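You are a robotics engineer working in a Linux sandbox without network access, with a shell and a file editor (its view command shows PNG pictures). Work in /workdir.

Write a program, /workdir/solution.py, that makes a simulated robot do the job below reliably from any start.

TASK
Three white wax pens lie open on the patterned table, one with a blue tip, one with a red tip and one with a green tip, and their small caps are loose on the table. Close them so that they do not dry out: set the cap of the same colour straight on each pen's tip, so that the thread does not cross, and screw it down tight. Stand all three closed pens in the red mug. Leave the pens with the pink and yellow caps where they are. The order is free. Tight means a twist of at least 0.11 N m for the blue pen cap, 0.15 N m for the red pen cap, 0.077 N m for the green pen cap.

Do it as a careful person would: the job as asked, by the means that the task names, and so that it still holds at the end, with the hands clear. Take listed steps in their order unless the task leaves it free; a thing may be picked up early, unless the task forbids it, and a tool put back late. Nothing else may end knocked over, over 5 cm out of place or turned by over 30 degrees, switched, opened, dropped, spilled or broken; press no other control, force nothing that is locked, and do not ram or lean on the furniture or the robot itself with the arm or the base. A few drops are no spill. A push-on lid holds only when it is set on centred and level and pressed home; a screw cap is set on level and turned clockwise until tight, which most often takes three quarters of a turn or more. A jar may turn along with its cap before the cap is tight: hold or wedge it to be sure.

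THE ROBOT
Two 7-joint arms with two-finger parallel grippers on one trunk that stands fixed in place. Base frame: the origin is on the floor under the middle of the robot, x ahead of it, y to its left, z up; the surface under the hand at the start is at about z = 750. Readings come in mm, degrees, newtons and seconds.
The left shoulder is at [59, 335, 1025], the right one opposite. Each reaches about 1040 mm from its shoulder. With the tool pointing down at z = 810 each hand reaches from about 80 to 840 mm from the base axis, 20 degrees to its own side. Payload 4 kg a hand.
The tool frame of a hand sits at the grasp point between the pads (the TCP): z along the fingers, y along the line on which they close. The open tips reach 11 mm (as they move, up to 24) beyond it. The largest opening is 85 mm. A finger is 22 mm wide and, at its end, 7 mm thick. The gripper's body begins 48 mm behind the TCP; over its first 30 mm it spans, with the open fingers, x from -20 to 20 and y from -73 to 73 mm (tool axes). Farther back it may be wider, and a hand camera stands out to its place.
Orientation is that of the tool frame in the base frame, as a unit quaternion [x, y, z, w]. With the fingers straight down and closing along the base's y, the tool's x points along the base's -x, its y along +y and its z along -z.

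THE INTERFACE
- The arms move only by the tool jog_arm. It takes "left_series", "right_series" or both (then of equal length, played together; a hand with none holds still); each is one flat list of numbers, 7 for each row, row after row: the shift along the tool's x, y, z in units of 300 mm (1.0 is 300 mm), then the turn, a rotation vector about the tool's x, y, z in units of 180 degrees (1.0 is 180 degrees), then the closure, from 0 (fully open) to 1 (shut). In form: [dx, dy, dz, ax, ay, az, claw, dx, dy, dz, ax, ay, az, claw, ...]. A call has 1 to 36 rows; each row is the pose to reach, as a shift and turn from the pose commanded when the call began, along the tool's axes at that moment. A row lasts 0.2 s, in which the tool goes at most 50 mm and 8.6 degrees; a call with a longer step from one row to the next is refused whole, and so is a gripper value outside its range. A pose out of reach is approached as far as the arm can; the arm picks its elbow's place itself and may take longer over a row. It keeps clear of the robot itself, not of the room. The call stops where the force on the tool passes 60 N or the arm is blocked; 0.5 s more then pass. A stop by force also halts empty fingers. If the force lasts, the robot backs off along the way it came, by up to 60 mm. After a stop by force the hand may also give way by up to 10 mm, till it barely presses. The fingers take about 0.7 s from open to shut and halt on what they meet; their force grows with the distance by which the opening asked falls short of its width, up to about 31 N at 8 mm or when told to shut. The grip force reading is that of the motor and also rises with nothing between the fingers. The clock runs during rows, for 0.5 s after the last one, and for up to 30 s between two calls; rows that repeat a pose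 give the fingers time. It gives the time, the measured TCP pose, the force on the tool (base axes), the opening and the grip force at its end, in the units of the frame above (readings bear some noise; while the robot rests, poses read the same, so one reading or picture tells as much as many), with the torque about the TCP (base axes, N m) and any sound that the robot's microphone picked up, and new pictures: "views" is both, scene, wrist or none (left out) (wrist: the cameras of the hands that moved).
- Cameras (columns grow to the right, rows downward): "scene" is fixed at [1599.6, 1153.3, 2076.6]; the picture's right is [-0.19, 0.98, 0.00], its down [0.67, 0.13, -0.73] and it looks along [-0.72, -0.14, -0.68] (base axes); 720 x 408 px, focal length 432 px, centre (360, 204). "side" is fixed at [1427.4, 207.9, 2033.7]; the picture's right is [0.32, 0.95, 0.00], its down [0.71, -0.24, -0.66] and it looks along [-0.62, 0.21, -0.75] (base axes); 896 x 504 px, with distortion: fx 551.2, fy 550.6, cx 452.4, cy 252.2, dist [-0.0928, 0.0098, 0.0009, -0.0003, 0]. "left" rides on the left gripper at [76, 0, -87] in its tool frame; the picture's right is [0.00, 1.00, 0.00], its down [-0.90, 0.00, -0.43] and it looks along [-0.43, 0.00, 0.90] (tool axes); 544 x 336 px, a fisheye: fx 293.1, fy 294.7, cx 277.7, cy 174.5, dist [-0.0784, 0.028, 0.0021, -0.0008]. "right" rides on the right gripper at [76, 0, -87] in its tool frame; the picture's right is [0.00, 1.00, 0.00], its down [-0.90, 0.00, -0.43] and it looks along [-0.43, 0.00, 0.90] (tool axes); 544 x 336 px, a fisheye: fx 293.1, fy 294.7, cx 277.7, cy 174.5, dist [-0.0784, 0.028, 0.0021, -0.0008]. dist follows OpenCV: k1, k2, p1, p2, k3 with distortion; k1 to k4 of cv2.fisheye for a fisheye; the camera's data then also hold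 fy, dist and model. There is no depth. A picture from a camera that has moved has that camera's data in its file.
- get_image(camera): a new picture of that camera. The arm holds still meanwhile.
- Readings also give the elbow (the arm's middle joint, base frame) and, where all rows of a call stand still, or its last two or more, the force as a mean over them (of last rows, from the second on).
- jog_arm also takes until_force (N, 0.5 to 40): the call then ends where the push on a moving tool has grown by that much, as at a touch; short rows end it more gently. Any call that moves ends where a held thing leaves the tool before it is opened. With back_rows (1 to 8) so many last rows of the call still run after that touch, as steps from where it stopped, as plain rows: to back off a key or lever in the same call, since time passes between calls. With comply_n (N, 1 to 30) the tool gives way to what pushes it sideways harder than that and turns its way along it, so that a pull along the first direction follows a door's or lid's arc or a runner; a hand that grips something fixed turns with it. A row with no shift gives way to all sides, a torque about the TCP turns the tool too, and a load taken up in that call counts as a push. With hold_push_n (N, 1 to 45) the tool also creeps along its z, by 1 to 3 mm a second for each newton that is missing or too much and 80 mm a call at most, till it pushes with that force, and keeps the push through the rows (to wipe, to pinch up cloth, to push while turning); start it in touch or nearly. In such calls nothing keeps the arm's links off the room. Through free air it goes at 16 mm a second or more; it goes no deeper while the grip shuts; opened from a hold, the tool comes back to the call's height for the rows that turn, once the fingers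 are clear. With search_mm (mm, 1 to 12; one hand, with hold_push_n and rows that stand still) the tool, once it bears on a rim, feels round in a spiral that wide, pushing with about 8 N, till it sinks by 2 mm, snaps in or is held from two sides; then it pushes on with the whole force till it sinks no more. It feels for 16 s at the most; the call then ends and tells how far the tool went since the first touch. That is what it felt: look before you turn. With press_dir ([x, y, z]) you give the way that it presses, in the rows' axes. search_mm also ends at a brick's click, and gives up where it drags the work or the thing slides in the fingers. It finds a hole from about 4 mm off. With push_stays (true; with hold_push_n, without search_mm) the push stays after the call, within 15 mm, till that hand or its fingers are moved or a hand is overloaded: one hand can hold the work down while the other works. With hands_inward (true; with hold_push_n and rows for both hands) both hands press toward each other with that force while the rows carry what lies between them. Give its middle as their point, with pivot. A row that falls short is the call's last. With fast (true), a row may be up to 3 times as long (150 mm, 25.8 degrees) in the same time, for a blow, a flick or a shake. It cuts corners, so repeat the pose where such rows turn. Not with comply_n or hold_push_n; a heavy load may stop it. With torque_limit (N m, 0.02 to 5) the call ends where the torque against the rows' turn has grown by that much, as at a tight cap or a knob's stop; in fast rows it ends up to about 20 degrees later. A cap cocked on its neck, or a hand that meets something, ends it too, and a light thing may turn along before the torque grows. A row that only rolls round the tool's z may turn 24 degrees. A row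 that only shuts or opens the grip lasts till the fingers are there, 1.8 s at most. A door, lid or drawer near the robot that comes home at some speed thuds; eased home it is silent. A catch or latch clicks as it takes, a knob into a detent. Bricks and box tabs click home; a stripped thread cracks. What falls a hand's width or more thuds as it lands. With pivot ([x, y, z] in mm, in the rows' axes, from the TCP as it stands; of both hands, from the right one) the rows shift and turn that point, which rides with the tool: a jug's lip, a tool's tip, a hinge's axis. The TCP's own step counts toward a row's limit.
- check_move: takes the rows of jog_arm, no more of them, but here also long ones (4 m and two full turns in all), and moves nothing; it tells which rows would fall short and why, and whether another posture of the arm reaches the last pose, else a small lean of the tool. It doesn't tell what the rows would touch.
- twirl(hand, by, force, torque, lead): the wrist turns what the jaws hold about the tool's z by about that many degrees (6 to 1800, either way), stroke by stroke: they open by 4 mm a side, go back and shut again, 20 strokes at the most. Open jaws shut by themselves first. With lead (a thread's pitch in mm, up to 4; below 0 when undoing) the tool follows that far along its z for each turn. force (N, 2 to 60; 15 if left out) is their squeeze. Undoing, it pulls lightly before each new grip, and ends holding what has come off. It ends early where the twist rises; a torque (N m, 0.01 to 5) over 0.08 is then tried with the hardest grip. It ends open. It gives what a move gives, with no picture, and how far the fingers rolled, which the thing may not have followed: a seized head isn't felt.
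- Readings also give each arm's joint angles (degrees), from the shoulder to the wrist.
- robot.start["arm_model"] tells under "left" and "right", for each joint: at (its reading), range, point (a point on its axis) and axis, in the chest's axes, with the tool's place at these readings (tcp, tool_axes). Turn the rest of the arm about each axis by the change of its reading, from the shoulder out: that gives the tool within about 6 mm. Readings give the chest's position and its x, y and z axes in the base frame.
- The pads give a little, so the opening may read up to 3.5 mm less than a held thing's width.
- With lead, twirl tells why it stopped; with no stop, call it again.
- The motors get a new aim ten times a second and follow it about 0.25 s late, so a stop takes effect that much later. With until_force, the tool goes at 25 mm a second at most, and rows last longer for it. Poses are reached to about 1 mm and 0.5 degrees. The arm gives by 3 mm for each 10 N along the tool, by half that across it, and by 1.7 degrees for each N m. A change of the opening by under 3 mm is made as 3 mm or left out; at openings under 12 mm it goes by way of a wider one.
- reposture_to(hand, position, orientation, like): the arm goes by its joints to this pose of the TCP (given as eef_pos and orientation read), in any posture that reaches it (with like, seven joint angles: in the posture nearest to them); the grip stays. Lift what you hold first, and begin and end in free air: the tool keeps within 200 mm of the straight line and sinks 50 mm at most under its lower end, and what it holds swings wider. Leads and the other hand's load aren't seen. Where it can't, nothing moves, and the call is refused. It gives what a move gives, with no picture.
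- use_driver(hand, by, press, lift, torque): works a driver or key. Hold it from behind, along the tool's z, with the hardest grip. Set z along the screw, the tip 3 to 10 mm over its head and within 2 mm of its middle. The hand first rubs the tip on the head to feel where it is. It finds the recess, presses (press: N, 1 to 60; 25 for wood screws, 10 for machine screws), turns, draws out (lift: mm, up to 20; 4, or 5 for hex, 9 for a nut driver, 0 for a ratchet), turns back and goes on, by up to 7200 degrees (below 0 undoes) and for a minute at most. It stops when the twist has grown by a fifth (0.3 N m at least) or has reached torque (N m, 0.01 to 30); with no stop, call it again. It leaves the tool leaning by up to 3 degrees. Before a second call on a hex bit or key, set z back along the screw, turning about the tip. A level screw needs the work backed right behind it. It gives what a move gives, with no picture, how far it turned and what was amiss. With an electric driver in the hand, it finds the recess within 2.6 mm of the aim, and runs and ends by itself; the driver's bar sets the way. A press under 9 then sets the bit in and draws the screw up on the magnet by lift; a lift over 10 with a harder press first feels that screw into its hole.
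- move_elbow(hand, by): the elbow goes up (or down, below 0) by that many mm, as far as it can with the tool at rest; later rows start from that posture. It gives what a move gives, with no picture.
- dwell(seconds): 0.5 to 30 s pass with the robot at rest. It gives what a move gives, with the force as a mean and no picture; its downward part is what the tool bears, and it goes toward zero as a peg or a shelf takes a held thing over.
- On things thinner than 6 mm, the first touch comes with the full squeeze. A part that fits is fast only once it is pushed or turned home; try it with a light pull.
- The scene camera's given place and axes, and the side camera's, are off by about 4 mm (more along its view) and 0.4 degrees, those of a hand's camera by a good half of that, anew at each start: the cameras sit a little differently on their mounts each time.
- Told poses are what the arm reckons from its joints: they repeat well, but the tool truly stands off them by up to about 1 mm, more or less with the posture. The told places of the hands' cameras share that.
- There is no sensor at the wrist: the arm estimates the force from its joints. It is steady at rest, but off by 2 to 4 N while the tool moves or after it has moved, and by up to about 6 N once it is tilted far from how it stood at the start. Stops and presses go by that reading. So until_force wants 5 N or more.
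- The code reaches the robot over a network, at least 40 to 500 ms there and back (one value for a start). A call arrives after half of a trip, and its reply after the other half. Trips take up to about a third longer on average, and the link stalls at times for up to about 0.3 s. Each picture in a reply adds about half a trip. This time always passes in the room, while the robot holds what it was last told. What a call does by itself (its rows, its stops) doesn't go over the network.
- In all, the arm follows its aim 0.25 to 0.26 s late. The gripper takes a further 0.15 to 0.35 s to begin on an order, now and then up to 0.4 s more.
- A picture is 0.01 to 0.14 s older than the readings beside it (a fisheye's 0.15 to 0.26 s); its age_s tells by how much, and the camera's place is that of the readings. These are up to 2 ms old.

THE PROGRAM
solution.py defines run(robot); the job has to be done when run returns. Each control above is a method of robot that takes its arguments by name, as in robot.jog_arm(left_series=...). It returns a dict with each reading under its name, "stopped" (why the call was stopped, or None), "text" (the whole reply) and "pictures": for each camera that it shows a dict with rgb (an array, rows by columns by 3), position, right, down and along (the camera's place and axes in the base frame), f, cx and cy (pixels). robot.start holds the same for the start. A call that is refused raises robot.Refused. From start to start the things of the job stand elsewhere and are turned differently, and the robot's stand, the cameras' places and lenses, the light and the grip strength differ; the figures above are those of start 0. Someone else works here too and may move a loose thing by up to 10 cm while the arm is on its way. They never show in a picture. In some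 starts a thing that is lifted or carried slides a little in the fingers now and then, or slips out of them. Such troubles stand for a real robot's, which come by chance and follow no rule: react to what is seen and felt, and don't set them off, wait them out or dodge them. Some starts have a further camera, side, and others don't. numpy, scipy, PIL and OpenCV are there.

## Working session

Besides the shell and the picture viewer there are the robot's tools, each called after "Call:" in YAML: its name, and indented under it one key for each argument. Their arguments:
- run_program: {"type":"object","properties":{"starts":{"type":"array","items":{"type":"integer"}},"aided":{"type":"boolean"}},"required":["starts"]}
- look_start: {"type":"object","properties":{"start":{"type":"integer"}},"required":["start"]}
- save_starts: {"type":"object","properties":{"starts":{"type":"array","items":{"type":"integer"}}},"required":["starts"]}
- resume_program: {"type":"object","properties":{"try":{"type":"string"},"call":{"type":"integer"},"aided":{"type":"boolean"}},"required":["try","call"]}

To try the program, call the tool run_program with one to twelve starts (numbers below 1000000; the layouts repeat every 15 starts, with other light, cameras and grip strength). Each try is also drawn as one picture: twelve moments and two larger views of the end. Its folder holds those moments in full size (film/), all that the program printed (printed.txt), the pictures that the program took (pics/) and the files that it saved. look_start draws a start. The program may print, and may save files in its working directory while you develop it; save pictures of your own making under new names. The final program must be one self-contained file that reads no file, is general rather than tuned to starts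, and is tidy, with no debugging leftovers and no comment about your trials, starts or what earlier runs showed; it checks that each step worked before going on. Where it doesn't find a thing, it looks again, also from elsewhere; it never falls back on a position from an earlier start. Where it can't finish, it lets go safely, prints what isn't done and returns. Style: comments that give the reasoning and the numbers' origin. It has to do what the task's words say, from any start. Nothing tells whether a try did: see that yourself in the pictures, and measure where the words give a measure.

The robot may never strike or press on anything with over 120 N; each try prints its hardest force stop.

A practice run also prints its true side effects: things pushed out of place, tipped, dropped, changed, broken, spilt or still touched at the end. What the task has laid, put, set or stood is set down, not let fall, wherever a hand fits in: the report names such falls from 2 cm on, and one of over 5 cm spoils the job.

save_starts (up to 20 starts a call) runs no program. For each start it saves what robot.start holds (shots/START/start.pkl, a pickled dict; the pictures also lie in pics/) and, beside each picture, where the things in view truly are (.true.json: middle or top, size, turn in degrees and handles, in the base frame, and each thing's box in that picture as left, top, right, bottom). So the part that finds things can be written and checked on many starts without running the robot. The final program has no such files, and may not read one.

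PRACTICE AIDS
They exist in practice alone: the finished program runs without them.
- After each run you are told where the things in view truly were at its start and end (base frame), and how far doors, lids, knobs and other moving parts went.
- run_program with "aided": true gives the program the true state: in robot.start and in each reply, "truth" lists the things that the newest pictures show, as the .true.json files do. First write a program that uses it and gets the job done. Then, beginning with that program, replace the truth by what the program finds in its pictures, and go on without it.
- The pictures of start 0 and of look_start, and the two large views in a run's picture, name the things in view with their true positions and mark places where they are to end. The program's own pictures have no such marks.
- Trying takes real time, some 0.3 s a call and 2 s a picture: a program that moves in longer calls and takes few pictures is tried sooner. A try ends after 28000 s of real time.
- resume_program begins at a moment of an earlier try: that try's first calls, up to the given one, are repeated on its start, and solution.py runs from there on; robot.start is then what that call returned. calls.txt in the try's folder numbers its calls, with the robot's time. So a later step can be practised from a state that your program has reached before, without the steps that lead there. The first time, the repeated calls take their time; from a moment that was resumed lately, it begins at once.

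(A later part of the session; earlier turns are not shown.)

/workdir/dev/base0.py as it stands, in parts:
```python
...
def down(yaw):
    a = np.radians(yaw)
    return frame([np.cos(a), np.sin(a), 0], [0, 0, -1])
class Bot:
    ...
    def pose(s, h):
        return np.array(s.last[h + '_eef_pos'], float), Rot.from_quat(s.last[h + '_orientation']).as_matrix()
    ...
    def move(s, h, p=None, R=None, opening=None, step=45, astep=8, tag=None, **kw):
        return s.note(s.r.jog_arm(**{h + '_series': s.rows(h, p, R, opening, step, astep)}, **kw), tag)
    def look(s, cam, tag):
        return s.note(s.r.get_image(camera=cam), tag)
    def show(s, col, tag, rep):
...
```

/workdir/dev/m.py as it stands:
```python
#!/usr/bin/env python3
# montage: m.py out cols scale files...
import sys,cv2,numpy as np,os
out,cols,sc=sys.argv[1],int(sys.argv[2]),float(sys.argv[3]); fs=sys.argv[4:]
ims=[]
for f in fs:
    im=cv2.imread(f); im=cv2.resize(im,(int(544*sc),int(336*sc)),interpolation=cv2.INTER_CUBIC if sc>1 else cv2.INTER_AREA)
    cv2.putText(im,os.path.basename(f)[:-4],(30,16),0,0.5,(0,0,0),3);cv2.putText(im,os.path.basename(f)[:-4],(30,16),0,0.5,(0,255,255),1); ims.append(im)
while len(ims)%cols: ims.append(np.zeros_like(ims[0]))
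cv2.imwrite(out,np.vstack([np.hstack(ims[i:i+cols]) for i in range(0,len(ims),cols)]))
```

Call:
resume_program:
  try: "003_start0"
  call: 20
  aided: true

```text
start 0: the program ran to its end; ended at 212 s after 29 calls; force stops 0; side effects: pen red is still touched; picture: runs/006_start0/film.png
truly, at the start (base frame, mm): blue wax pen middle [749.0, 63.0, 761.0], turned 110.0 degrees; mug top [388.0, -206.0, 757.0], turned -106.0 degrees; drying block middle [31.0, 2060.0, 823.0], turned 151.0 degrees; red wax pen middle [435.0, 230.0, 761.0], turned -90.0 degrees; green wax pen middle [435.0, 30.0, 761.0], turned -90.0 degrees; mug middle [383.0, -223.0, 797.0], turned -106.0 degrees; sponge middle [620.0, -320.0, 766.0]; green pen cap middle [410.0, -70.0, 764.0], turned -90.0 degrees; red pen cap middle [410.0, 130.0, 764.0], turned -90.0 degrees; blue pen cap middle [615.0, -90.0, 764.0], turned -90.0 degrees; dial middle [620.0, -450.0, 798.0], turned to 0.0 degrees (shut 0.0, open 355.0); plain candle middle [729.0, 158.0, 761.0], turned 101.0 degrees; kitchen timer middle [620.0, -450.0, 767.0], turned -90.0 degrees; stained paper towel middle [728.0, 87.0, 750.0], its own corners [[846.0, 75.0, 750.0], [688.0, 198.0, 750.0], [611.0, 99.0, 750.0], [769.0, -24.0, 750.0]], 100% lying open; pink wax pen middle [660.0, 500.0, 761.0], turned 84.0 degrees; gold palette middle [831.0, 245.0, 756.0], turned -90.0 degrees
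truly, at the end (base frame, mm): blue wax pen middle [749.0, 63.0, 761.0], turned 110.0 degrees; mug top [388.0, -206.0, 757.0], turned -106.0 degrees; drying block middle [31.0, 2060.0, 823.0], turned 151.0 degrees; red wax pen middle [520.0, 130.0, 904.0], turned 15.0 degrees; green wax pen middle [435.0, 30.0, 761.0], turned -90.0 degrees; red pen cap middle [520.0, 130.0, 949.0], turned 89.0 degrees; plain candle middle [729.0, 158.0, 761.0], turned 101.0 degrees; stained paper towel middle [728.0, 87.0, 750.0], its own corners [[846.0, 75.0, 750.0], [688.0, 198.0, 750.0], [611.0, 99.0, 750.0], [769.0, -24.0, 750.0]], 100% lying open; green pen cap middle [410.0, -70.0, 764.0], turned -90.0 degrees; blue pen cap middle [615.0, -90.0, 764.0], turned -90.0 degrees; napkin scrap middle [825.0, 102.0, 750.0], its own corners [[811.0, 105.0, 750.0], [832.0, 89.0, 750.0], [839.0, 98.0, 750.0], [818.0, 115.0, 750.0]], 100% lying open; gold palette middle [831.0, 245.0, 756.0], turned -90.0 degrees; crumpled tissue middle [823.0, 10.0, 757.0]; napkin scrap middle [842.0, 41.0, 750.0], its own corners [[828.0, 46.0, 750.0], [848.0, 28.0, 750.0], [856.0, 37.0, 750.0], [836.0, 55.0, 750.0]], 100% lying open; napkin scrap middle [850.0, 58.0, 750.0], its own corners [[839.0, 58.0, 750.0], [850.0, 48.0, 750.0], [860.0, 58.0, 750.0], [849.0, 69.0, 750.0]], 100% lying open; napkin scrap middle [855.0, 83.0, 750.0], its own corners [[839.0, 83.0, 750.0], [857.0, 67.0, 750.0], [871.0, 83.0, 750.0], [854.0, 99.0, 750.0]], 100% lying open
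truly, parts that move: dial turns from 0 (shut) to 355 (open) degrees: 0 at the start, 0 to 0 on the way, 0 at the end
se to the torque asked for']
     -> rel 79.0 16.0 118.2 [51.6, 53.3, 22.5, 37.6, -17.6, 91.1, 7.7] [0.921, 0.389, 0.002, 0.001]
0.2 Mz L/R 0.32 -0.16 F [-1.8, -0.6, 3.5] [-0.9, 0.4, 0.6] z 889.8 970.3 op 21.6 34.0 pen [520.0, 129.0, 904.0] 16.0 0 cap [520.0, 130.0, 949.0] 92.0 0 ['fingers rolled: 2.0', 'strokes: 2', 'stopped: the twist at the wrist rose to the torque asked for']
     -> rel 76.0 16.0 130.2 [51.7, 53.2, 22.6, 37.7, -17.7, 91.0, 3.8] [0.934, 0.357, 0.003, 0.002]
0.2 Mz L/R 0.4 -0.24 F [-2.3, -0.5, 2.8] [-0.3, -0.9, -0.6] z 889.8 970.6 op 21.6 34.0 pen [520.0, 129.0, 904.0] 16.0 0 cap [520.0, 130.0, 949.0] 90.0 0 ['fingers rolled: 2.0', 'strokes: 2', 'stopped: the twist at the wrist rose to the torque asked for']
     -> rel 74.0 16.0 141.8 [51.7, 53.1, 22.5, 38.0, -17.6, 90.8, 0.2] [0.945, 0.327, 0.003, 0.001]
0.25 Mz L/R 0.16 0.0 F [-1.9, -1.9, 3.6] [-0.9, -0.1, 1.6] z 889.8 971.0 op 21.6 33.1 pen [520.0, 129.0, 904.0] 15.0 0 cap [520.0, 130.0, 949.0] 90.0 0 ['fingers rolled: 2.0', 'strokes: 2', 'stopped: the twist at the wrist rose to the torque asked for']
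     -> rel 75.0 15.0 153.8 [51.7, 53.1, 22.6, 37.9, -17.6, 90.8, -4.0] [0.956, 0.293, 0.004, 0.001]
0.3 Mz L/R 0.22 0.06 F [-2.5, -0.5, 3.0] [-0.4, -1.0, 1.1] z 889.8 971.3 op 21.6 33.1 pen [520.0, 129.0, 904.0] 15.0 0 cap [520.0, 130.0, 949.0] 90.0 0 ['fingers rolled: 2.0', 'strokes: 2', 'stopped: the twist at the wrist rose to the torque asked for']
     -> rel 75.0 15.0 166.2 [51.9, 53.1, 22.9, 37.8, -17.7, 90.9, -9.8] [0.97, 0.244, 0.005, 0.001]
0.35 Mz L/R 0.44 0.06 F [-2.5, -1.4, 2.3] [-0.8, -2.1, -0.5] z 889.8 971.5 op 21.6 34.4 pen [520.0, 129.0, 904.0] 15.0 0 cap [520.0, 130.0, 949.0] 89.0 0 ['fingers rolled: 17.0', 'strokes: 2', 'stopped: the twist at the wrist rose to the torque asked for']
     -> rel 74.0 15.0 179.1 [52.8, 53.4, 26.0, 37.6, -19.9, 91.4, -32.2] [0.999, 0.044, 0.006, 0.003]
0.45 Mz L/R 0.25 0.0 F [-2.2, -0.5, 2.3] [-0.4, -0.7, 2.0] z 889.8 970.5 op 21.6 34.0 pen [520.0, 130.0, 904.0] 15.0 0 cap [520.0, 130.0, 949.0] 89.0 0 ['fingers rolled: 120.0', 'strokes: 2']
     -> rel 74.0 15.0 188.6 [54.6, 53.7, 31.7, 38.5, -24.6, 91.8, -150.6] [-0.536, 0.844, -0.005, 0.003]
0.7 Mz L/R 0.0 0.03 F [-0.6, -1.4, 3.6] [-0.4, -0.9, -0.5] z 889.7 970.3 op 21.6 34.0 pen [520.0, 130.0, 904.0] 15.0 0 cap [520.0, 130.0, 949.0] 89.0 0 ['fingers rolled: 120.0', 'strokes: 2']
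     -> rel 74.0 15.0 212.1 [53.0, 53.1, 25.7, 38.6, -19.5, 90.8, -152.2] [-0.538, 0.843, -0.007, 0.004]
```

```bash
cd /workdir/runs; cat $(ls -d 006*)/printed.txt | sed 's/F \[.*\] z/z/; s/pen \[.*\] [-0-9.]* [0-9]* \[/[/'
```

```text
turn Mz L/R 0.29 -0.06 z 888.8 968.1 op 21.6 22.3 []
0.05 Mz L/R 0.17 -0.05 z 889.8 968.5 op 21.6 34.0 ['fingers rolled: 41.0', 'strokes: 2', 'stopped: the twist at the wrist rose to the torque asked for']
     -> rel 95.0 16.0 46.5 [51.8, 53.8, 23.6, 37.0, -18.6, 91.8, 24.6] [0.855, 0.518, -0.001, 0.003]
0.08 Mz L/R 0.25 -0.08 z 889.8 968.6 op 21.6 34.0 ['fingers rolled: 2.0', 'strokes: 2', 'stopped: the twist at the wrist rose to the torque asked for']
     -> rel 91.0 16.0 58.6 [51.7, 53.7, 23.4, 37.0, -18.4, 91.8, 22.2] [0.866, 0.501, -0.002, 0.002]
0.1 Mz L/R 0.28 -0.02 z 889.8 968.6 op 21.6 34.0 ['fingers rolled: 2.0', 'strokes: 2', 'stopped: the twist at the wrist rose to the torque asked for']
     -> rel 87.0 16.0 70.5 [51.6, 53.6, 23.0, 37.1, -18.1, 91.7, 20.6] [0.872, 0.489, -0.001, 0.003]
0.12 Mz L/R 0.24 -0.09 z 889.8 968.8 op 21.6 34.0 ['fingers rolled: 2.0', 'strokes: 2', 'stopped: the twist at the wrist rose to the torque asked for']
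     -> rel 87.0 16.0 82.0 [51.6, 53.5, 22.7, 37.3, -17.9, 91.5, 17.9] [0.883, 0.469, -0.001, 0.003]
0.15 Mz L/R 0.23 -0.14 z 889.9 968.9 op 21.6 34.0 ['fingers rolled: 2.0', 'strokes: 2', 'stopped: the twist at the wrist rose to the torque asked for']
     -> rel 84.0 16.0 94.6 [51.6, 53.5, 22.7, 37.4, -17.8, 91.4, 14.5] [0.897, 0.442, -0.001, 0.002]
0.15 Mz L/R 0.34 -0.18 z 889.8 969.2 op 21.6 34.0 ['fingers rolled: 2.0', 'strokes: 2', 'stopped: the twist at the wrist rose to the torque asked for']
     -> rel 82.0 16.0 106.2 [51.5, 53.4, 22.5, 37.5, -17.7, 91.3, 11.8] [0.907, 0.422, 0.001, 0.002]
0.18 Mz L/R 0.33 -0.05 z 889.8 969.6 op 21.6 34.0 ['fingers rolled: 2.0', 'strokes: 2', 'stopped: the twist at the wrist rose to the torque asked for']
     -> rel 79.0 16.0 118.2 [51.6, 53.3, 22.5, 37.6, -17.6, 91.1, 7.7] [0.921, 0.389, 0.002, 0.001]
0.2 Mz L/R 0.32 -0.16 z 889.8 970.3 op 21.6 34.0 ['fingers rolled: 2.0', 'strokes: 2', 'stopped: the twist at the wrist rose to the torque asked for']
     -> rel 76.0 16.0 130.2 [51.7, 53.2, 22.6, 37.7, -17.7, 91.0, 3.8] [0.934, 0.357, 0.003, 0.002]
0.2 Mz L/R 0.4 -0.24 z 889.8 970.6 op 21.6 34.0 ['fingers rolled: 2.0', 'strokes: 2', 'stopped: the twist at the wrist rose to the torque asked for']
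     -> rel 74.0 16.0 141.8 [51.7, 53.1, 22.5, 38.0, -17.6, 90.8, 0.2] [0.945, 0.327, 0.003, 0.001]
0.25 Mz L/R 0.16 0.0 z 889.8 971.0 op 21.6 33.1 ['fingers rolled: 2.0', 'strokes: 2', 'stopped: the twist at the wrist rose to the torque asked for']
     -> rel 75.0 15.0 153.8 [51.7, 53.1, 22.6, 37.9, -17.6, 90.8, -4.0] [0.956, 0.293, 0.004, 0.001]
0.3 Mz L/R 0.22 0.06 z 889.8 971.3 op 21.6 33.1 ['fingers rolled: 2.0', 'strokes: 2', 'stopped: the twist at the wrist rose to the torque asked for']
     -> rel 75.0 15.0 166.2 [51.9, 53.1, 22.9, 37.8, -17.7, 90.9, -9.8] [0.97, 0.244, 0.005, 0.001]
0.35 Mz L/R 0.44 0.06 z 889.8 971.5 op 21.6 34.4 ['fingers rolled: 17.0', 'strokes: 2', 'stopped: the twist at the wrist rose to the torque asked for']
     -> rel 74.0 15.0 179.1 [52.8, 53.4, 26.0, 37.6, -19.9, 91.4, -32.2] [0.999, 0.044, 0.006, 0.003]
0.45 Mz L/R 0.25 0.0 z 889.8 970.5 op 21.6 34.0 ['fingers rolled: 120.0', 'strokes: 2']
     -> rel 74.0 15.0 188.6 [54.6, 53.7, 31.7, 38.5, -24.6, 91.8, -150.6] [-0.536, 0.844, -0.005, 0.003]
0.7 Mz L/R 0.0 0.03 z 889.7 970.3 op 21.6 34.0 ['fingers rolled: 120.0', 'strokes: 2']
     -> rel 74.0 15.0 212.1 [53.0, 53.1, 25.7, 38.6, -19.5, 90.8, -152.2] [-0.538, 0.843, -0.007, 0.004]
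```

```bash
cd /workdir/dev; cat > e6.py <<'E'
def run(robot):
    b = Bot(robot); col = 'red'
    for tilt, off in [(0, 2), (0, 4), (4, 0), (7, 0), (10, 0), (15, 0)]:
        print('=========', tilt, off)
        R = Rot.from_rotvec([0, np.radians(tilt), 0]).as_matrix() @ down(180)
        mouth = np.array([520 + off, 129.5, 935.0])
        b.move('right', mouth + [0, 0, 30] - 33 * R[:, 2], R)
        b.show(col, 'above', b.move('right', mouth + [0, 0, 28] - 33 * R[:, 2], R, views='wrist'))
        b.show(col, 'on', b.move('right', mouth - 33 * R[:, 2], R, step=3, until_force=18, views='wrist'))
        b.look('left', f'on {tilt} {off}')
        R0 = b.pose('right')[1]
        b.show(col, 'turn', robot.jog_arm(right_series=sum([[0, 0, 3 * a / 360 / 300, 0, 0, a / 180, 1] for a in range(8, 201, 8)], []), torque_limit=0.2, views='wrist'))
        turned = np.degrees(Rot.from_matrix(R0.T @ b.pose('right')[1]).as_rotvec()[2]) % 360
        print('turned', turned)
        b.look('left', f'turned {tilt} {off}')
        n = int((turned + 20) / 15) + 1
        b.show(col, 'back', robot.jog_arm(right_series=sum([[0, 0, -3 * i / n / 300, 0, 0, -(turned + 20) * i / n / 180, 1] for i in range(1, n + 1)], []), views='wrist'))
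        b.show(col, 'off', b.move('right', b.pose('right')[0] + [0, 0, 30], None, step=3, until_force=15, views='wrist'))
E
cat base0.py e6.py > ../solution.py
```

```text
(no output)
```

Call:
resume_program:
  try: "003_start0"
  call: 14
  aided: true

```text
start 0: the program ran to its end; ended at 126 s after 48 calls; force stops 0; side effects: pen red is still touched; pen red/cap is still touched; picture: runs/007_start0/film.png
truly, at the start (base frame, mm): blue wax pen middle [749.0, 63.0, 761.0], turned 110.0 degrees; mug top [388.0, -206.0, 757.0], turned -106.0 degrees; drying block middle [31.0, 2060.0, 823.0], turned 151.0 degrees; red wax pen middle [435.0, 230.0, 761.0], turned -90.0 degrees; green wax pen middle [435.0, 30.0, 761.0], turned -90.0 degrees; mug middle [383.0, -223.0, 797.0], turned -106.0 degrees; sponge middle [620.0, -320.0, 766.0]; green pen cap middle [410.0, -70.0, 764.0], turned -90.0 degrees; red pen cap middle [410.0, 130.0, 764.0], turned -90.0 degrees; blue pen cap middle [615.0, -90.0, 764.0], turned -90.0 degrees; dial middle [620.0, -450.0, 798.0], turned to 0.0 degrees (shut 0.0, open 355.0); plain candle middle [729.0, 158.0, 761.0], turned 101.0 degrees; kitchen timer middle [620.0, -450.0, 767.0], turned -90.0 degrees; stained paper towel middle [728.0, 87.0, 750.0], its own corners [[846.0, 75.0, 750.0], [688.0, 198.0, 750.0], [611.0, 99.0, 750.0], [769.0, -24.0, 750.0]], 100% lying open; pink wax pen middle [660.0, 500.0, 761.0], turned 84.0 degrees; gold palette middle [831.0, 245.0, 756.0], turned -90.0 degrees
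truly, at the end (base frame, mm): blue wax pen middle [749.0, 63.0, 761.0], turned 110.0 degrees; mug top [388.0, -206.0, 757.0], turned -106.0 degrees; drying block middle [31.0, 2060.0, 823.0], turned 151.0 degrees; red wax pen middle [521.0, 131.0, 905.0], turned 13.0 degrees; green wax pen middle [435.0, 30.0, 761.0], turned -90.0 degrees; red pen cap middle [521.0, 131.0, 982.0], turned -130.0 degrees; plain candle middle [729.0, 158.0, 761.0], turned 101.0 degrees; stained paper towel middle [728.0, 87.0, 750.0], its own corners [[846.0, 75.0, 750.0], [688.0, 198.0, 750.0], [611.0, 99.0, 750.0], [769.0, -24.0, 750.0]], 100% lying open; green pen cap middle [410.0, -70.0, 764.0], turned -90.0 degrees; blue pen cap middle [615.0, -90.0, 764.0], turned -90.0 degrees; napkin scrap middle [825.0, 102.0, 750.0], its own corners [[811.0, 105.0, 750.0], [832.0, 89.0, 750.0], [839.0, 98.0, 750.0], [818.0, 115.0, 750.0]], 100% lying open; gold palette middle [831.0, 245.0, 756.0], turned -90.0 degrees; crumpled tissue middle [823.0, 10.0, 757.0]; napkin scrap middle [842.0, 41.0, 750.0], its own corners [[828.0, 46.0, 750.0], [848.0, 28.0, 750.0], [856.0, 37.0, 750.0], [836.0, 55.0, 750.0]], 100% lying open; napkin scrap middle [850.0, 58.0, 750.0], its own corners [[839.0, 58.0, 750.0], [850.0, 48.0, 750.0], [860.0, 58.0, 750.0], [849.0, 69.0, 750.0]], 100% lying open; napkin scrap middle [855.0, 83.0, 750.0], its own corners [[839.0, 83.0, 750.0], [857.0, 67.0, 750.0], [871.0, 83.0, 750.0], [854.0, 99.0, 750.0]], 100% lying open
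truly, parts that move: dial turns from 0 (shut) to 355 (open) degrees: 0 at the start, 0 to 0 on the way, 0 at the end
5.0] 17.0 1 cap [517.0, 127.0, 980.0] -138.0 1 ['right hand out of reach, approached as far as the arm can: row 2 (row 2: joint 4, 6 at its end (1 is at the shoulder); short by 2.0 mm and 7.0 degrees)']
on Mz L/R 0.32 -0.04 F [-2.3, -1.0, -6.9] [0.1, -1.0, 10.4] z 887.2 974.4 op 21.6 22.3 pen [519.0, 130.0, 902.0] 17.0 1 cap [517.0, 129.0, 957.0] -151.0 2 []
## on 10 0 taken
turn Mz L/R 0.24 0.08 F [0.5, -0.6, 3.1] [-1.4, -2.8, 1.9] z 889.6 966.8 op 22.3 22.8 pen [522.0, 132.0, 904.0] 12.0 7 cap [526.0, 137.0, 949.0] 108.0 8 ['stopped in row 13 (right hand): the torque grew by the amount asked; the commanded pose is now the measured one']
turned 98.6666468116865
## turned 10 0 taken
back Mz L/R -0.03 -0.11 F [-3.4, -3.7, 3.4] [3.2, 0.1, 0.6] z 890.2 969.8 op 21.6 22.1 pen [519.0, 129.0, 905.0] 13.0 3 cap [520.0, 131.0, 953.0] -133.0 3 []
off Mz L/R 0.34 -0.27 F [-2.2, -1.3, 3.5] [0.3, -1.9, -1.9] z 890.0 991.6 op 21.6 22.1 pen [521.0, 131.0, 905.0] 13.0 4 cap [521.0, 131.0, 975.0] -133.0 4 ['right hand out of reach, approached as far as the arm can: row 10 (row 10: joint 3, 4, 6 at its end (1 is at the shoulder); short by 5.0 mm and 2.0 degrees)']
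========= 15 0
above Mz L/R 0.34 -0.12 F [-2.3, -1.5, 3.1] [-0.7, -1.7, 0.1] z 889.9 990.8 op 21.6 22.1 pen [521.0, 131.0, 905.0] 13.0 4 cap [521.0, 132.0, 974.0] -144.0 4 ['right hand out of reach, approached as far as the arm can: row 1 (row 1: joint 3, 4, 6 at its end (1 is at the shoulder); short by 3.0 mm and 5.0 degrees)']
on Mz L/R 0.27 0.09 F [-1.7, -1.4, 2.0] [-1.4, -2.1, 2.2] z 889.2 976.0 op 21.6 22.1 pen [521.0, 131.0, 904.0] 13.0 4 cap [520.0, 131.0, 960.0] -149.0 4 ['right hand out of reach, approached as far as the arm can: row 6 (row 6: joint 3, 4, 6 at its end (1 is at the shoulder); short by 1.0 mm and 3.0 degrees)']
## on 15 0 taken
turn Mz L/R 0.28 -0.14 F [-0.7, -2.2, 0.8] [-0.7, 0.6, 1.8] z 889.5 974.3 op 21.6 22.1 pen [521.0, 130.0, 904.0] 13.0 3 cap [528.0, 130.0, 956.0] 12.0 20 []
turned 200.21539151030535
## turned 15 0 taken
back Mz L/R 0.27 -0.25 F [-2.0, -1.8, 1.7] [0.1, -1.3, 1.6] z 889.6 976.5 op 21.6 22.1 pen [521.0, 131.0, 904.0] 13.0 4 cap [520.0, 129.0, 960.0] -130.0 7 []
off Mz L/R 0.27 -0.1 F [-1.5, -2.0, 3.0] [0.5, -1.5, 1.5] z 889.8 998.5 op 21.6 22.1 pen [521.0, 131.0, 905.0] 13.0 4 cap [521.0, 131.0, 982.0] -130.0 8 ['right hand out of reach, approached as far as the arm can: row 9 (row 9: joint 3, 4, 6 at its end (1 is at the shoulder); short by 5.0 mm and 2.0 degrees)']
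```

```bash
cd /workdir/runs; cat $(ls -d 007*)/printed.txt | sed 's/\.0\b//g' | cut -c1-330; cd 007*/pics;  /workdir/dev/m.py /workdir/v/a.png 3 1.1 $(ls *left.png | tail -12)
```

```text
========= 0 2
above Mz L/R 0.2 -0.14 F [-2.1, -1.5, 2.6] [-0.2, -0.8, 0] z 889.5 995.6 op 21.6 22.3 pen [520, 129, 904] 16 0 cap [523, 129, 976] -90 1 []
on Mz L/R 0.13 -0.07 F [-2.3, -0.5, -7.3] [-0.9, -0.5, 10.4] z 887.3 975.8 op 21.6 22.3 pen [520, 130, 901] 16 0 cap [522, 130, 957] -90 0 []
## on 0 2 taken
turn Mz L/R 0.28 -0.2 F [0, -0.6, -0.4] [-2.4, -1.9, 2.8] z 889.8 968.6 op 21.6 22.3 pen [520, 130, 904] 15 1 cap [521, 130, 949] 70 1 []
turned 199.92234641553208
## turned 0 2 taken
back Mz L/R 0.1 -0.1 F [1.6, 0.5, 0.3] [-3.5, -2.9, 1.3] z 889.9 969.6 op 21.6 22.3 pen [520, 130, 904] 15 1 cap [521, 130, 951] -69 0 []
off Mz L/R 0.17 -0.25 F [-1.6, -1.1, 3.7] [-1.1, -0.6, -0.7] z 890 999.7 op 21.6 22.3 pen [520, 130, 904] 15 0 cap [521, 130, 981] -70 0 []
========= 0 4
above Mz L/R 0.15 -0.11 F [-1.5, -0.8, 3.9] [-0.7, -1, 2.5] z 890 995.9 op 21.6 22.3 pen [520, 130, 904] 15 0 cap [524, 130, 977] -90 1 []
on Mz L/R 0.35 0.09 F [-1.2, -1.3, -6.5] [-1.8, -2.1, 9.6] z 887.5 976 op 21.6 22.3 pen [520, 130, 902] 15 0 cap [525, 130, 957] -89 0 []
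## on 0 4 taken
turn Mz L/R 0.24 0.03 F [-1.1, 0.3, -9] [1.5, -3.9, 11.9] z 887.9 975.9 op 21.6 22.3 pen [520, 130, 902] 15 0 cap [526, 128, 957] 71 3 []
turned 200.3814636493665
## turned 0 4 taken
back Mz L/R 0.51 -0.41 F [-2.5, -3.2, 2.5] [1, 1.7, 1.7] z 890.3 969.8 op 21.6 22.3 pen [519, 128, 905] 17 1 cap [519, 128, 951] -117 1 []
off Mz L/R 0.4 -0.27 F [-3.4, -0.6, 3.3] [-0.3, 0.7, 0.1] z 889.9 1000.3 op 21.6 22.3 pen [520, 129, 904] 16 0 cap [519, 127, 981] -117 0 []
========= 4 0
above Mz L/R 0.4 -0.15 F [-3.4, -0.8, 3.1] [-0.5, -1.8, 1.2] z 889.9 996 op 21.6 22.3 pen [520, 129, 904] 16 0 cap [515, 129, 978] -137 4 []
on Mz L/R 0.27 -0.03 F [-1, -0.4, -8.1] [-1.5, -2.8, 10.5] z 887.1 975.3 op 21.6 22.3 pen [520, 130, 901] 17 1 cap [516, 130, 957] -138 3 []
## on 4 0 taken
turn Mz L/R 0.2 -0.11 F [1.8, -0.4, -2.6] [-2.5, -3.7, 5.6] z 890.6 969.7 op 21.6 22.1 pen [521, 130, 905] 16 1 cap [525, 129, 952] 29 16 []
turned 199.71087995781778
## turned 4 0 taken
back Mz L/R 0.08 -0.05 F [-4.6, -1.7, 3] [3.2, -0.9, -0.4] z 890 968.6 op 21.6 22.1 pen [519, 129, 904] 16 0 cap [516, 128, 951] -112 9 []
off Mz L/R 0.42 -0.1 F [-2.8, -1.8, 3.2] [-1.5, -3.3, -0.1] z 890 998.5 op 21.6 22.1 pen [519, 129, 905] 16 1 cap [516, 128, 981] -112 9 []
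========= 7 0
above Mz L/R 0.44 0.07 F [-3, -1.9, 3.2] [-0.4, -1.5, 0.1] z 890 995.2 op 21.6 22.1 pen [519, 129, 905] 16 1 cap [516, 129, 978] -132 5 []
on Mz L/R 0.21 -0.31 F [-3.5, -1, 3.2] [2.7, -1.1, 1.3] z 890.1 968.2 op 22.1 22.1 pen [519, 130, 905] 17 1 cap [518, 130, 951] -132 2 []
## on 7 0 taken
turn Mz L/R 0.24 -0.07 F [-2.3, -1.1, 3.4] [1, -0.6, -1.1] z 890.3 968.7 op 22.1 22.1 pen [519, 130, 905] 17 1 cap [518, 131, 951] -136 2 ['stopped in row 2 (right hand): the torque grew by the amount asked; the commanded pose is now the measured one']
turned 4.719501356346174
## turned 7 0 taken
back Mz L/R 0.36 -0.22 F [-1.7, -3.4, 5.7] [-0.7, 1.2, -3.1] z 891.2 969.6 op 21.6 22.3 pen [519, 129, 906] 17 1 cap [518, 128, 952] -131 2 []
off Mz L/R 0.14 -0.15 F [-1, -0.7, 2.5] [-0.6, -1.7, -0.3] z 890.3 1000.3 op 21.6 22.3 pen [519, 130, 905] 17 1 cap [518, 127, 983] -131 2 []
========= 10 0
above Mz L/R 0.13 -0.09 F [-0.9, -0.8, 2.9] [0.2, -1.7, 0] z 890.2 997.8 op 21.6 22.3 pen [519, 130, 905] 17 1 cap [517, 127, 980] -138 1 ['right hand out of reach, approached as far as the arm can: row 2 (row 2: joint 4, 6 at its end (1 is at the shoulder); short by 2 mm and 7 degrees)']
on Mz L/R 0.32 -0.04 F [-2.3, -1, -6.9] [0.1, -1, 10.4] z 887.2 974.4 op 21.6 22.3 pen [519, 130, 902] 17 1 cap [517, 129, 957] -151 2 []
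## on 10 0 taken
turn Mz L/R 0.24 0.08 F [0.5, -0.6, 3.1] [-1.4, -2.8, 1.9] z 889.6 966.8 op 22.3 22.8 pen [522, 132, 904] 12 7 cap [526, 137, 949] 108 8 ['stopped in row 13 (right hand): the torque grew by the amount asked; the commanded pose is now the measured one']
turned 98.6666468116865
## turned 10 0 taken
back Mz L/R -0.03 -0.11 F [-3.4, -3.7, 3.4] [3.2, 0.1, 0.6] z 890.2 969.8 op 21.6 22.1 pen [519, 129, 905] 13 3 cap [520, 131, 953] -133 3 []
off Mz L/R 0.34 -0.27 F [-2.2, -1.3, 3.5] [0.3, -1.9, -1.9] z 890 991.6 op 21.6 22.1 pen [521, 131, 905] 13 4 cap [521, 131, 975] -133 4 ['right hand out of reach, approached as far as the arm can: row 10 (row 10: joint 3, 4, 6 at its end (1 is at the shoulder); short by 5 mm and 2 degrees)']
========= 15 0
above Mz L/R 0.34 -0.12 F [-2.3, -1.5, 3.1] [-0.7, -1.7, 0.1] z 889.9 990.8 op 21.6 22.1 pen [521, 131, 905] 13 4 cap [521, 132, 974] -144 4 ['right hand out of reach, approached as far as the arm can: row 1 (row 1: joint 3, 4, 6 at its end (1 is at the shoulder); short by 3 mm and 5 degrees)']
on Mz L/R 0.27 0.09 F [-1.7, -1.4, 2] [-1.4, -2.1, 2.2] z 889.2 976 op 21.6 22.1 pen [521, 131, 904] 13 4 cap [520, 131, 960] -149 4 ['right hand out of reach, approached as far as the arm can: row 6 (row 6: joint 3, 4, 6 at its end (1 is at the shoulder); short by 1 mm and 3 degrees)']
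## on 15 0 taken
turn Mz L/R 0.28 -0.14 F [-0.7, -2.2, 0.8] [-0.7, 0.6, 1.8] z 889.5 974.3 op 21.6 22.1 pen [521, 130, 904] 13 3 cap [528, 130, 956] 12 20 []
turned 200.21539151030535
## turned 15 0 taken
back Mz L/R 0.27 -0.25 F [-2, -1.8, 1.7] [0.1, -1.3, 1.6] z 889.6 976.5 op 21.6 22.1 pen [521, 131, 904] 13 4 cap [520, 129, 960] -130 7 []
off Mz L/R 0.27 -0.1 F [-1.5, -2, 3] [0.5, -1.5, 1.5] z 889.8 998.5 op 21.6 22.1 pen [521, 131, 905] 13 4 cap [521, 131, 982] -130 8 ['right hand out of reach, approached as far as the arm can: row 9 (row 9: joint 3, 4, 6 at its end (1 is at the shoulder); short by 5 mm and 2 degrees)']
```

View /workdir/v/a.png

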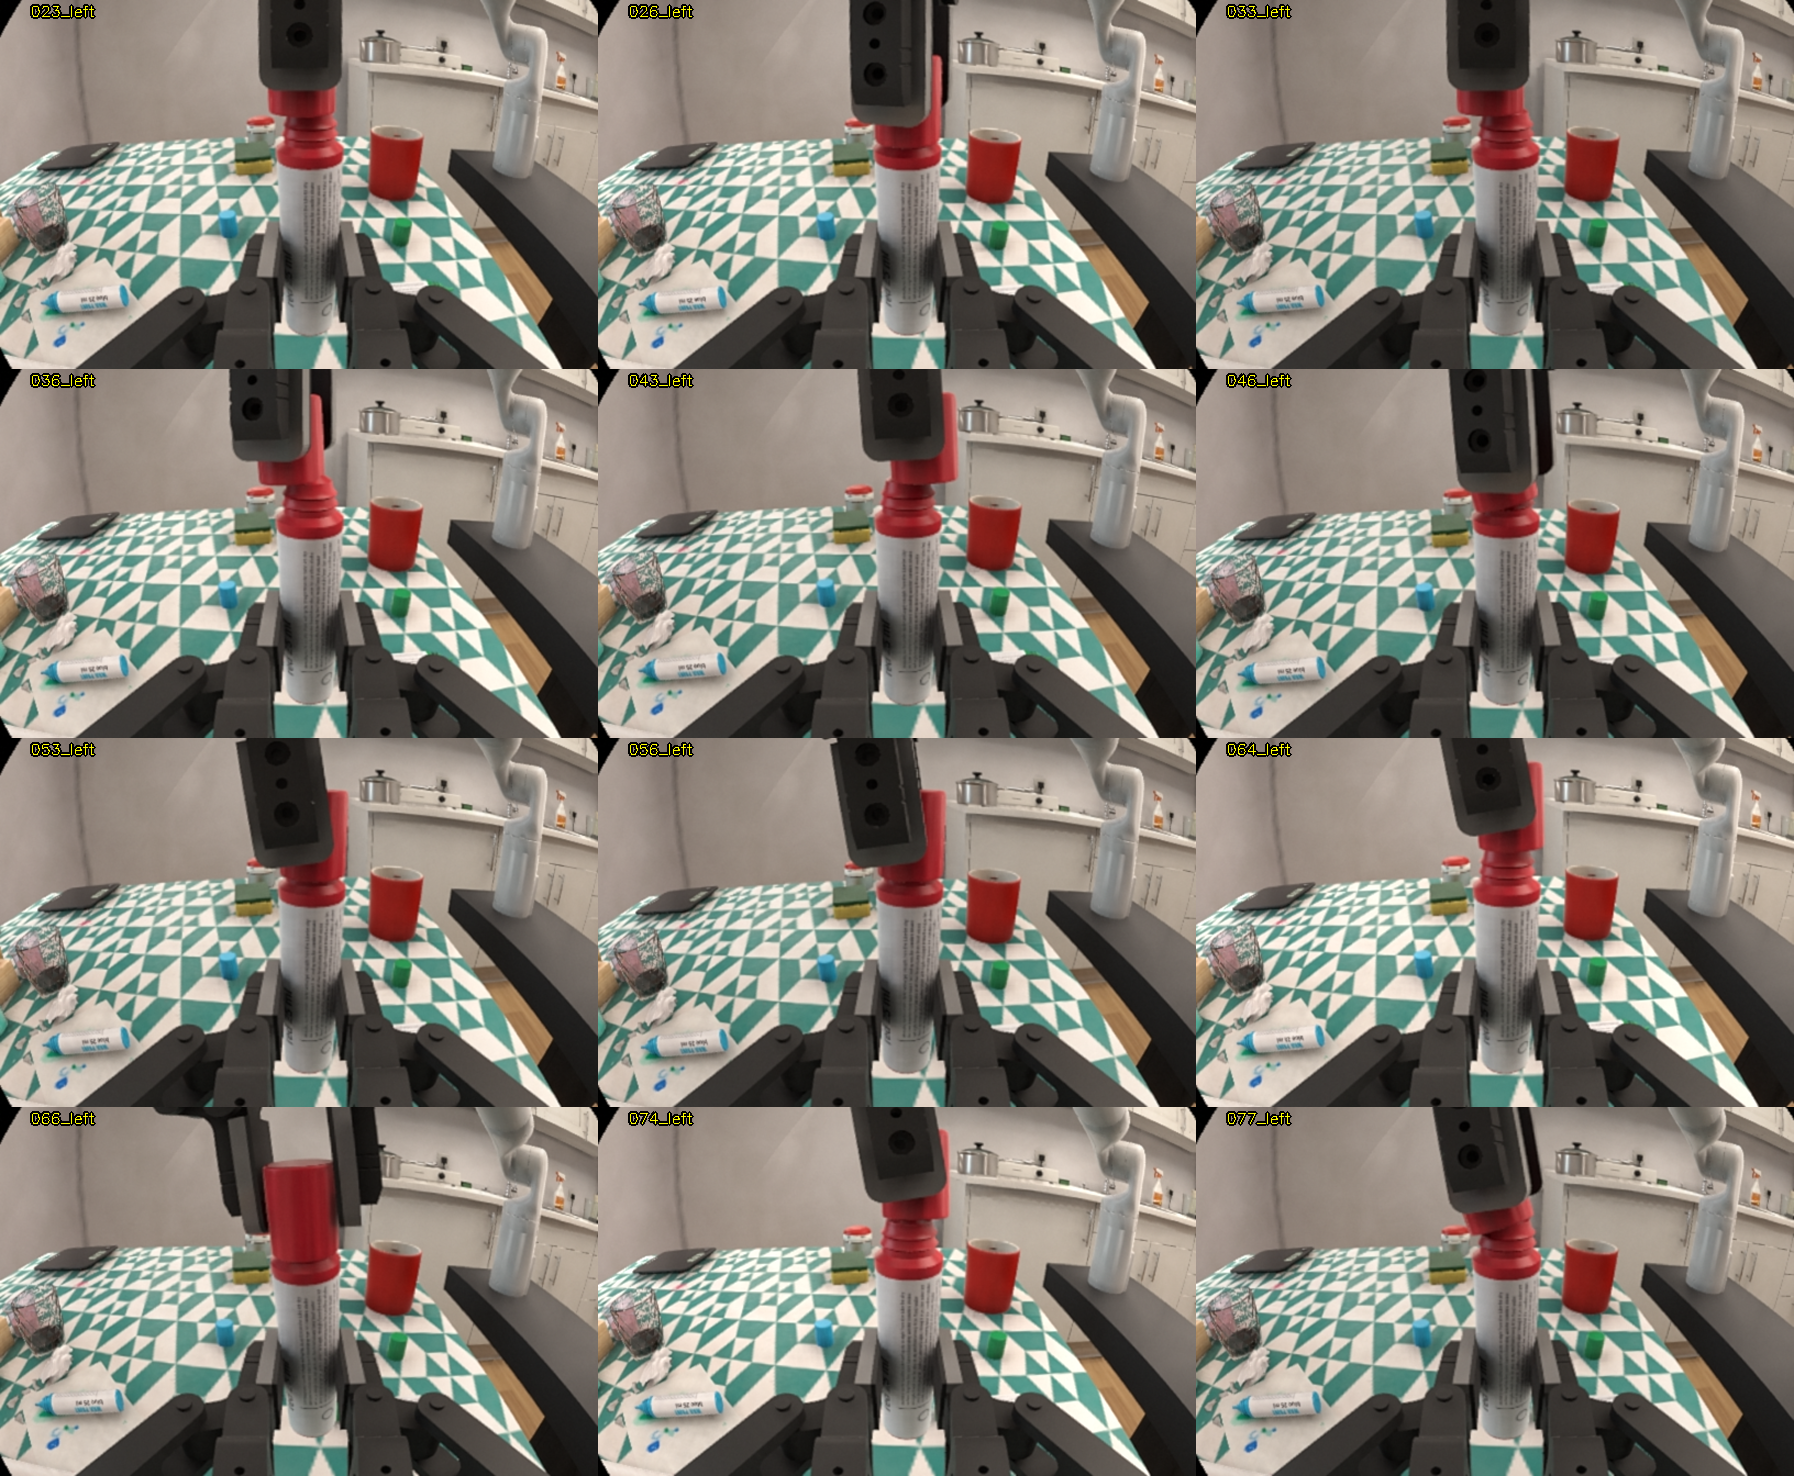

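Call:
save_starts:
  starts: [20,21,22,23,24,25,26,27,28,29,30,31,32,33,34,35,36,37,38,39]

```text
shots/20: start.pkl, pics/000_scene.true.json, pics/000_right.true.json, pics/000_left.true.json, pics/000_side.true.json
shots/21: start.pkl, pics/000_scene.true.json, pics/000_right.true.json, pics/000_left.true.json, pics/000_side.true.json
shots/22: start.pkl, pics/000_scene.true.json, pics/000_right.true.json, pics/000_left.true.json, pics/000_side.true.json
shots/23: start.pkl, pics/000_scene.true.json, pics/000_right.true.json, pics/000_left.true.json, pics/000_side.true.json
shots/24: start.pkl, pics/000_scene.true.json, pics/000_right.true.json, pics/000_left.true.json, pics/000_side.true.json
shots/25: start.pkl, pics/000_scene.true.json, pics/000_right.true.json, pics/000_left.true.json, pics/000_side.true.json
shots/26: start.pkl, pics/000_scene.true.json, pics/000_right.true.json, pics/000_left.true.json, pics/000_side.true.json
shots/27: start.pkl, pics/000_scene.true.json, pics/000_right.true.json, pics/000_left.true.json, pics/000_side.true.json
shots/28: start.pkl, pics/000_scene.true.json, pics/000_right.true.json, pics/000_left.true.json, pics/000_side.true.json
shots/29: start.pkl, pics/000_scene.true.json, pics/000_right.true.json, pics/000_left.true.json, pics/000_side.true.json
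shots/30: start.pkl, pics/000_scene.true.json, pics/000_right.true.json, pics/000_left.true.json, pics/000_side.true.json
shots/31: start.pkl, pics/000_scene.true.json, pics/000_right.true.json, pics/000_left.true.json, pics/000_side.true.json
shots/32: start.pkl, pics/000_scene.true.json, pics/000_right.true.json, pics/000_left.true.json, pics/000_side.true.json
shots/33: start.pkl, pics/000_scene.true.json, pics/000_right.true.json, pics/000_left.true.json, pics/000_side.true.json
shots/34: start.pkl, pics/000_scene.true.json, pics/000_right.true.json, pics/000_left.true.json, pics/000_side.true.json
shots/35: start.pkl, pics/000_scene.true.json, pics/000_right.true.json, pics/000_left.true.json, pics/000_side.true.json
shots/36: start.pkl, pics/000_scene.true.json, pics/000_right.true.json, pics/000_left.true.json, pics/000_side.true.json
shots/37: start.pkl, pics/000_scene.true.json, pics/000_right.true.json, pics/000_left.true.json, pics/000_side.true.json
shots/38: start.pkl, pics/000_scene.true.json, pics/000_right.true.json, pics/000_left.true.json, pics/000_side.true.json
shots/39: start.pkl, pics/000_scene.true.json, pics/000_right.true.json, pics/000_left.true.json, pics/000_side.true.json
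```

Call:
save_starts:
  starts: [40,41,42,43,44,45,46,47,48,49,50,51,52,53,54,55,56,57,58,59]

```text
shots/40: start.pkl, pics/000_scene.true.json, pics/000_right.true.json, pics/000_left.true.json, pics/000_side.true.json
shots/41: start.pkl, pics/000_scene.true.json, pics/000_right.true.json, pics/000_left.true.json, pics/000_side.true.json
shots/42: start.pkl, pics/000_scene.true.json, pics/000_right.true.json, pics/000_left.true.json, pics/000_side.true.json
shots/43: start.pkl, pics/000_scene.true.json, pics/000_right.true.json, pics/000_left.true.json, pics/000_side.true.json
shots/44: start.pkl, pics/000_scene.true.json, pics/000_right.true.json, pics/000_left.true.json, pics/000_side.true.json
shots/45: start.pkl, pics/000_scene.true.json, pics/000_right.true.json, pics/000_left.true.json, pics/000_side.true.json
shots/46: start.pkl, pics/000_scene.true.json, pics/000_right.true.json, pics/000_left.true.json, pics/000_side.true.json
shots/47: start.pkl, pics/000_scene.true.json, pics/000_right.true.json, pics/000_left.true.json, pics/000_side.true.json
shots/48: start.pkl, pics/000_scene.true.json, pics/000_right.true.json, pics/000_left.true.json, pics/000_side.true.json
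shots/49: start.pkl, pics/000_scene.true.json, pics/000_right.true.json, pics/000_left.true.json, pics/000_side.true.json
shots/50: start.pkl, pics/000_scene.true.json, pics/000_right.true.json, pics/000_left.true.json, pics/000_side.true.json
shots/51: start.pkl, pics/000_scene.true.json, pics/000_right.true.json, pics/000_left.true.json, pics/000_side.true.json
shots/52: start.pkl, pics/000_scene.true.json, pics/000_right.true.json, pics/000_left.true.json, pics/000_side.true.json
shots/53: start.pkl, pics/000_scene.true.json, pics/000_right.true.json, pics/000_left.true.json, pics/000_side.true.json
shots/54: start.pkl, pics/000_scene.true.json, pics/000_right.true.json, pics/000_left.true.json, pics/000_side.true.json
shots/55: start.pkl, pics/000_scene.true.json, pics/000_right.true.json, pics/000_left.true.json, pics/000_side.true.json
shots/56: start.pkl, pics/000_scene.true.json, pics/000_right.true.json, pics/000_left.true.json, pics/000_side.true.json
shots/57: start.pkl, pics/000_scene.true.json, pics/000_right.true.json, pics/000_left.true.json, pics/000_side.true.json
shots/58: start.pkl, pics/000_scene.true.json, pics/000_right.true.json, pics/000_left.true.json, pics/000_side.true.json
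shots/59: start.pkl, pics/000_scene.true.json, pics/000_right.true.json, pics/000_left.true.json, pics/000_side.true.json
```

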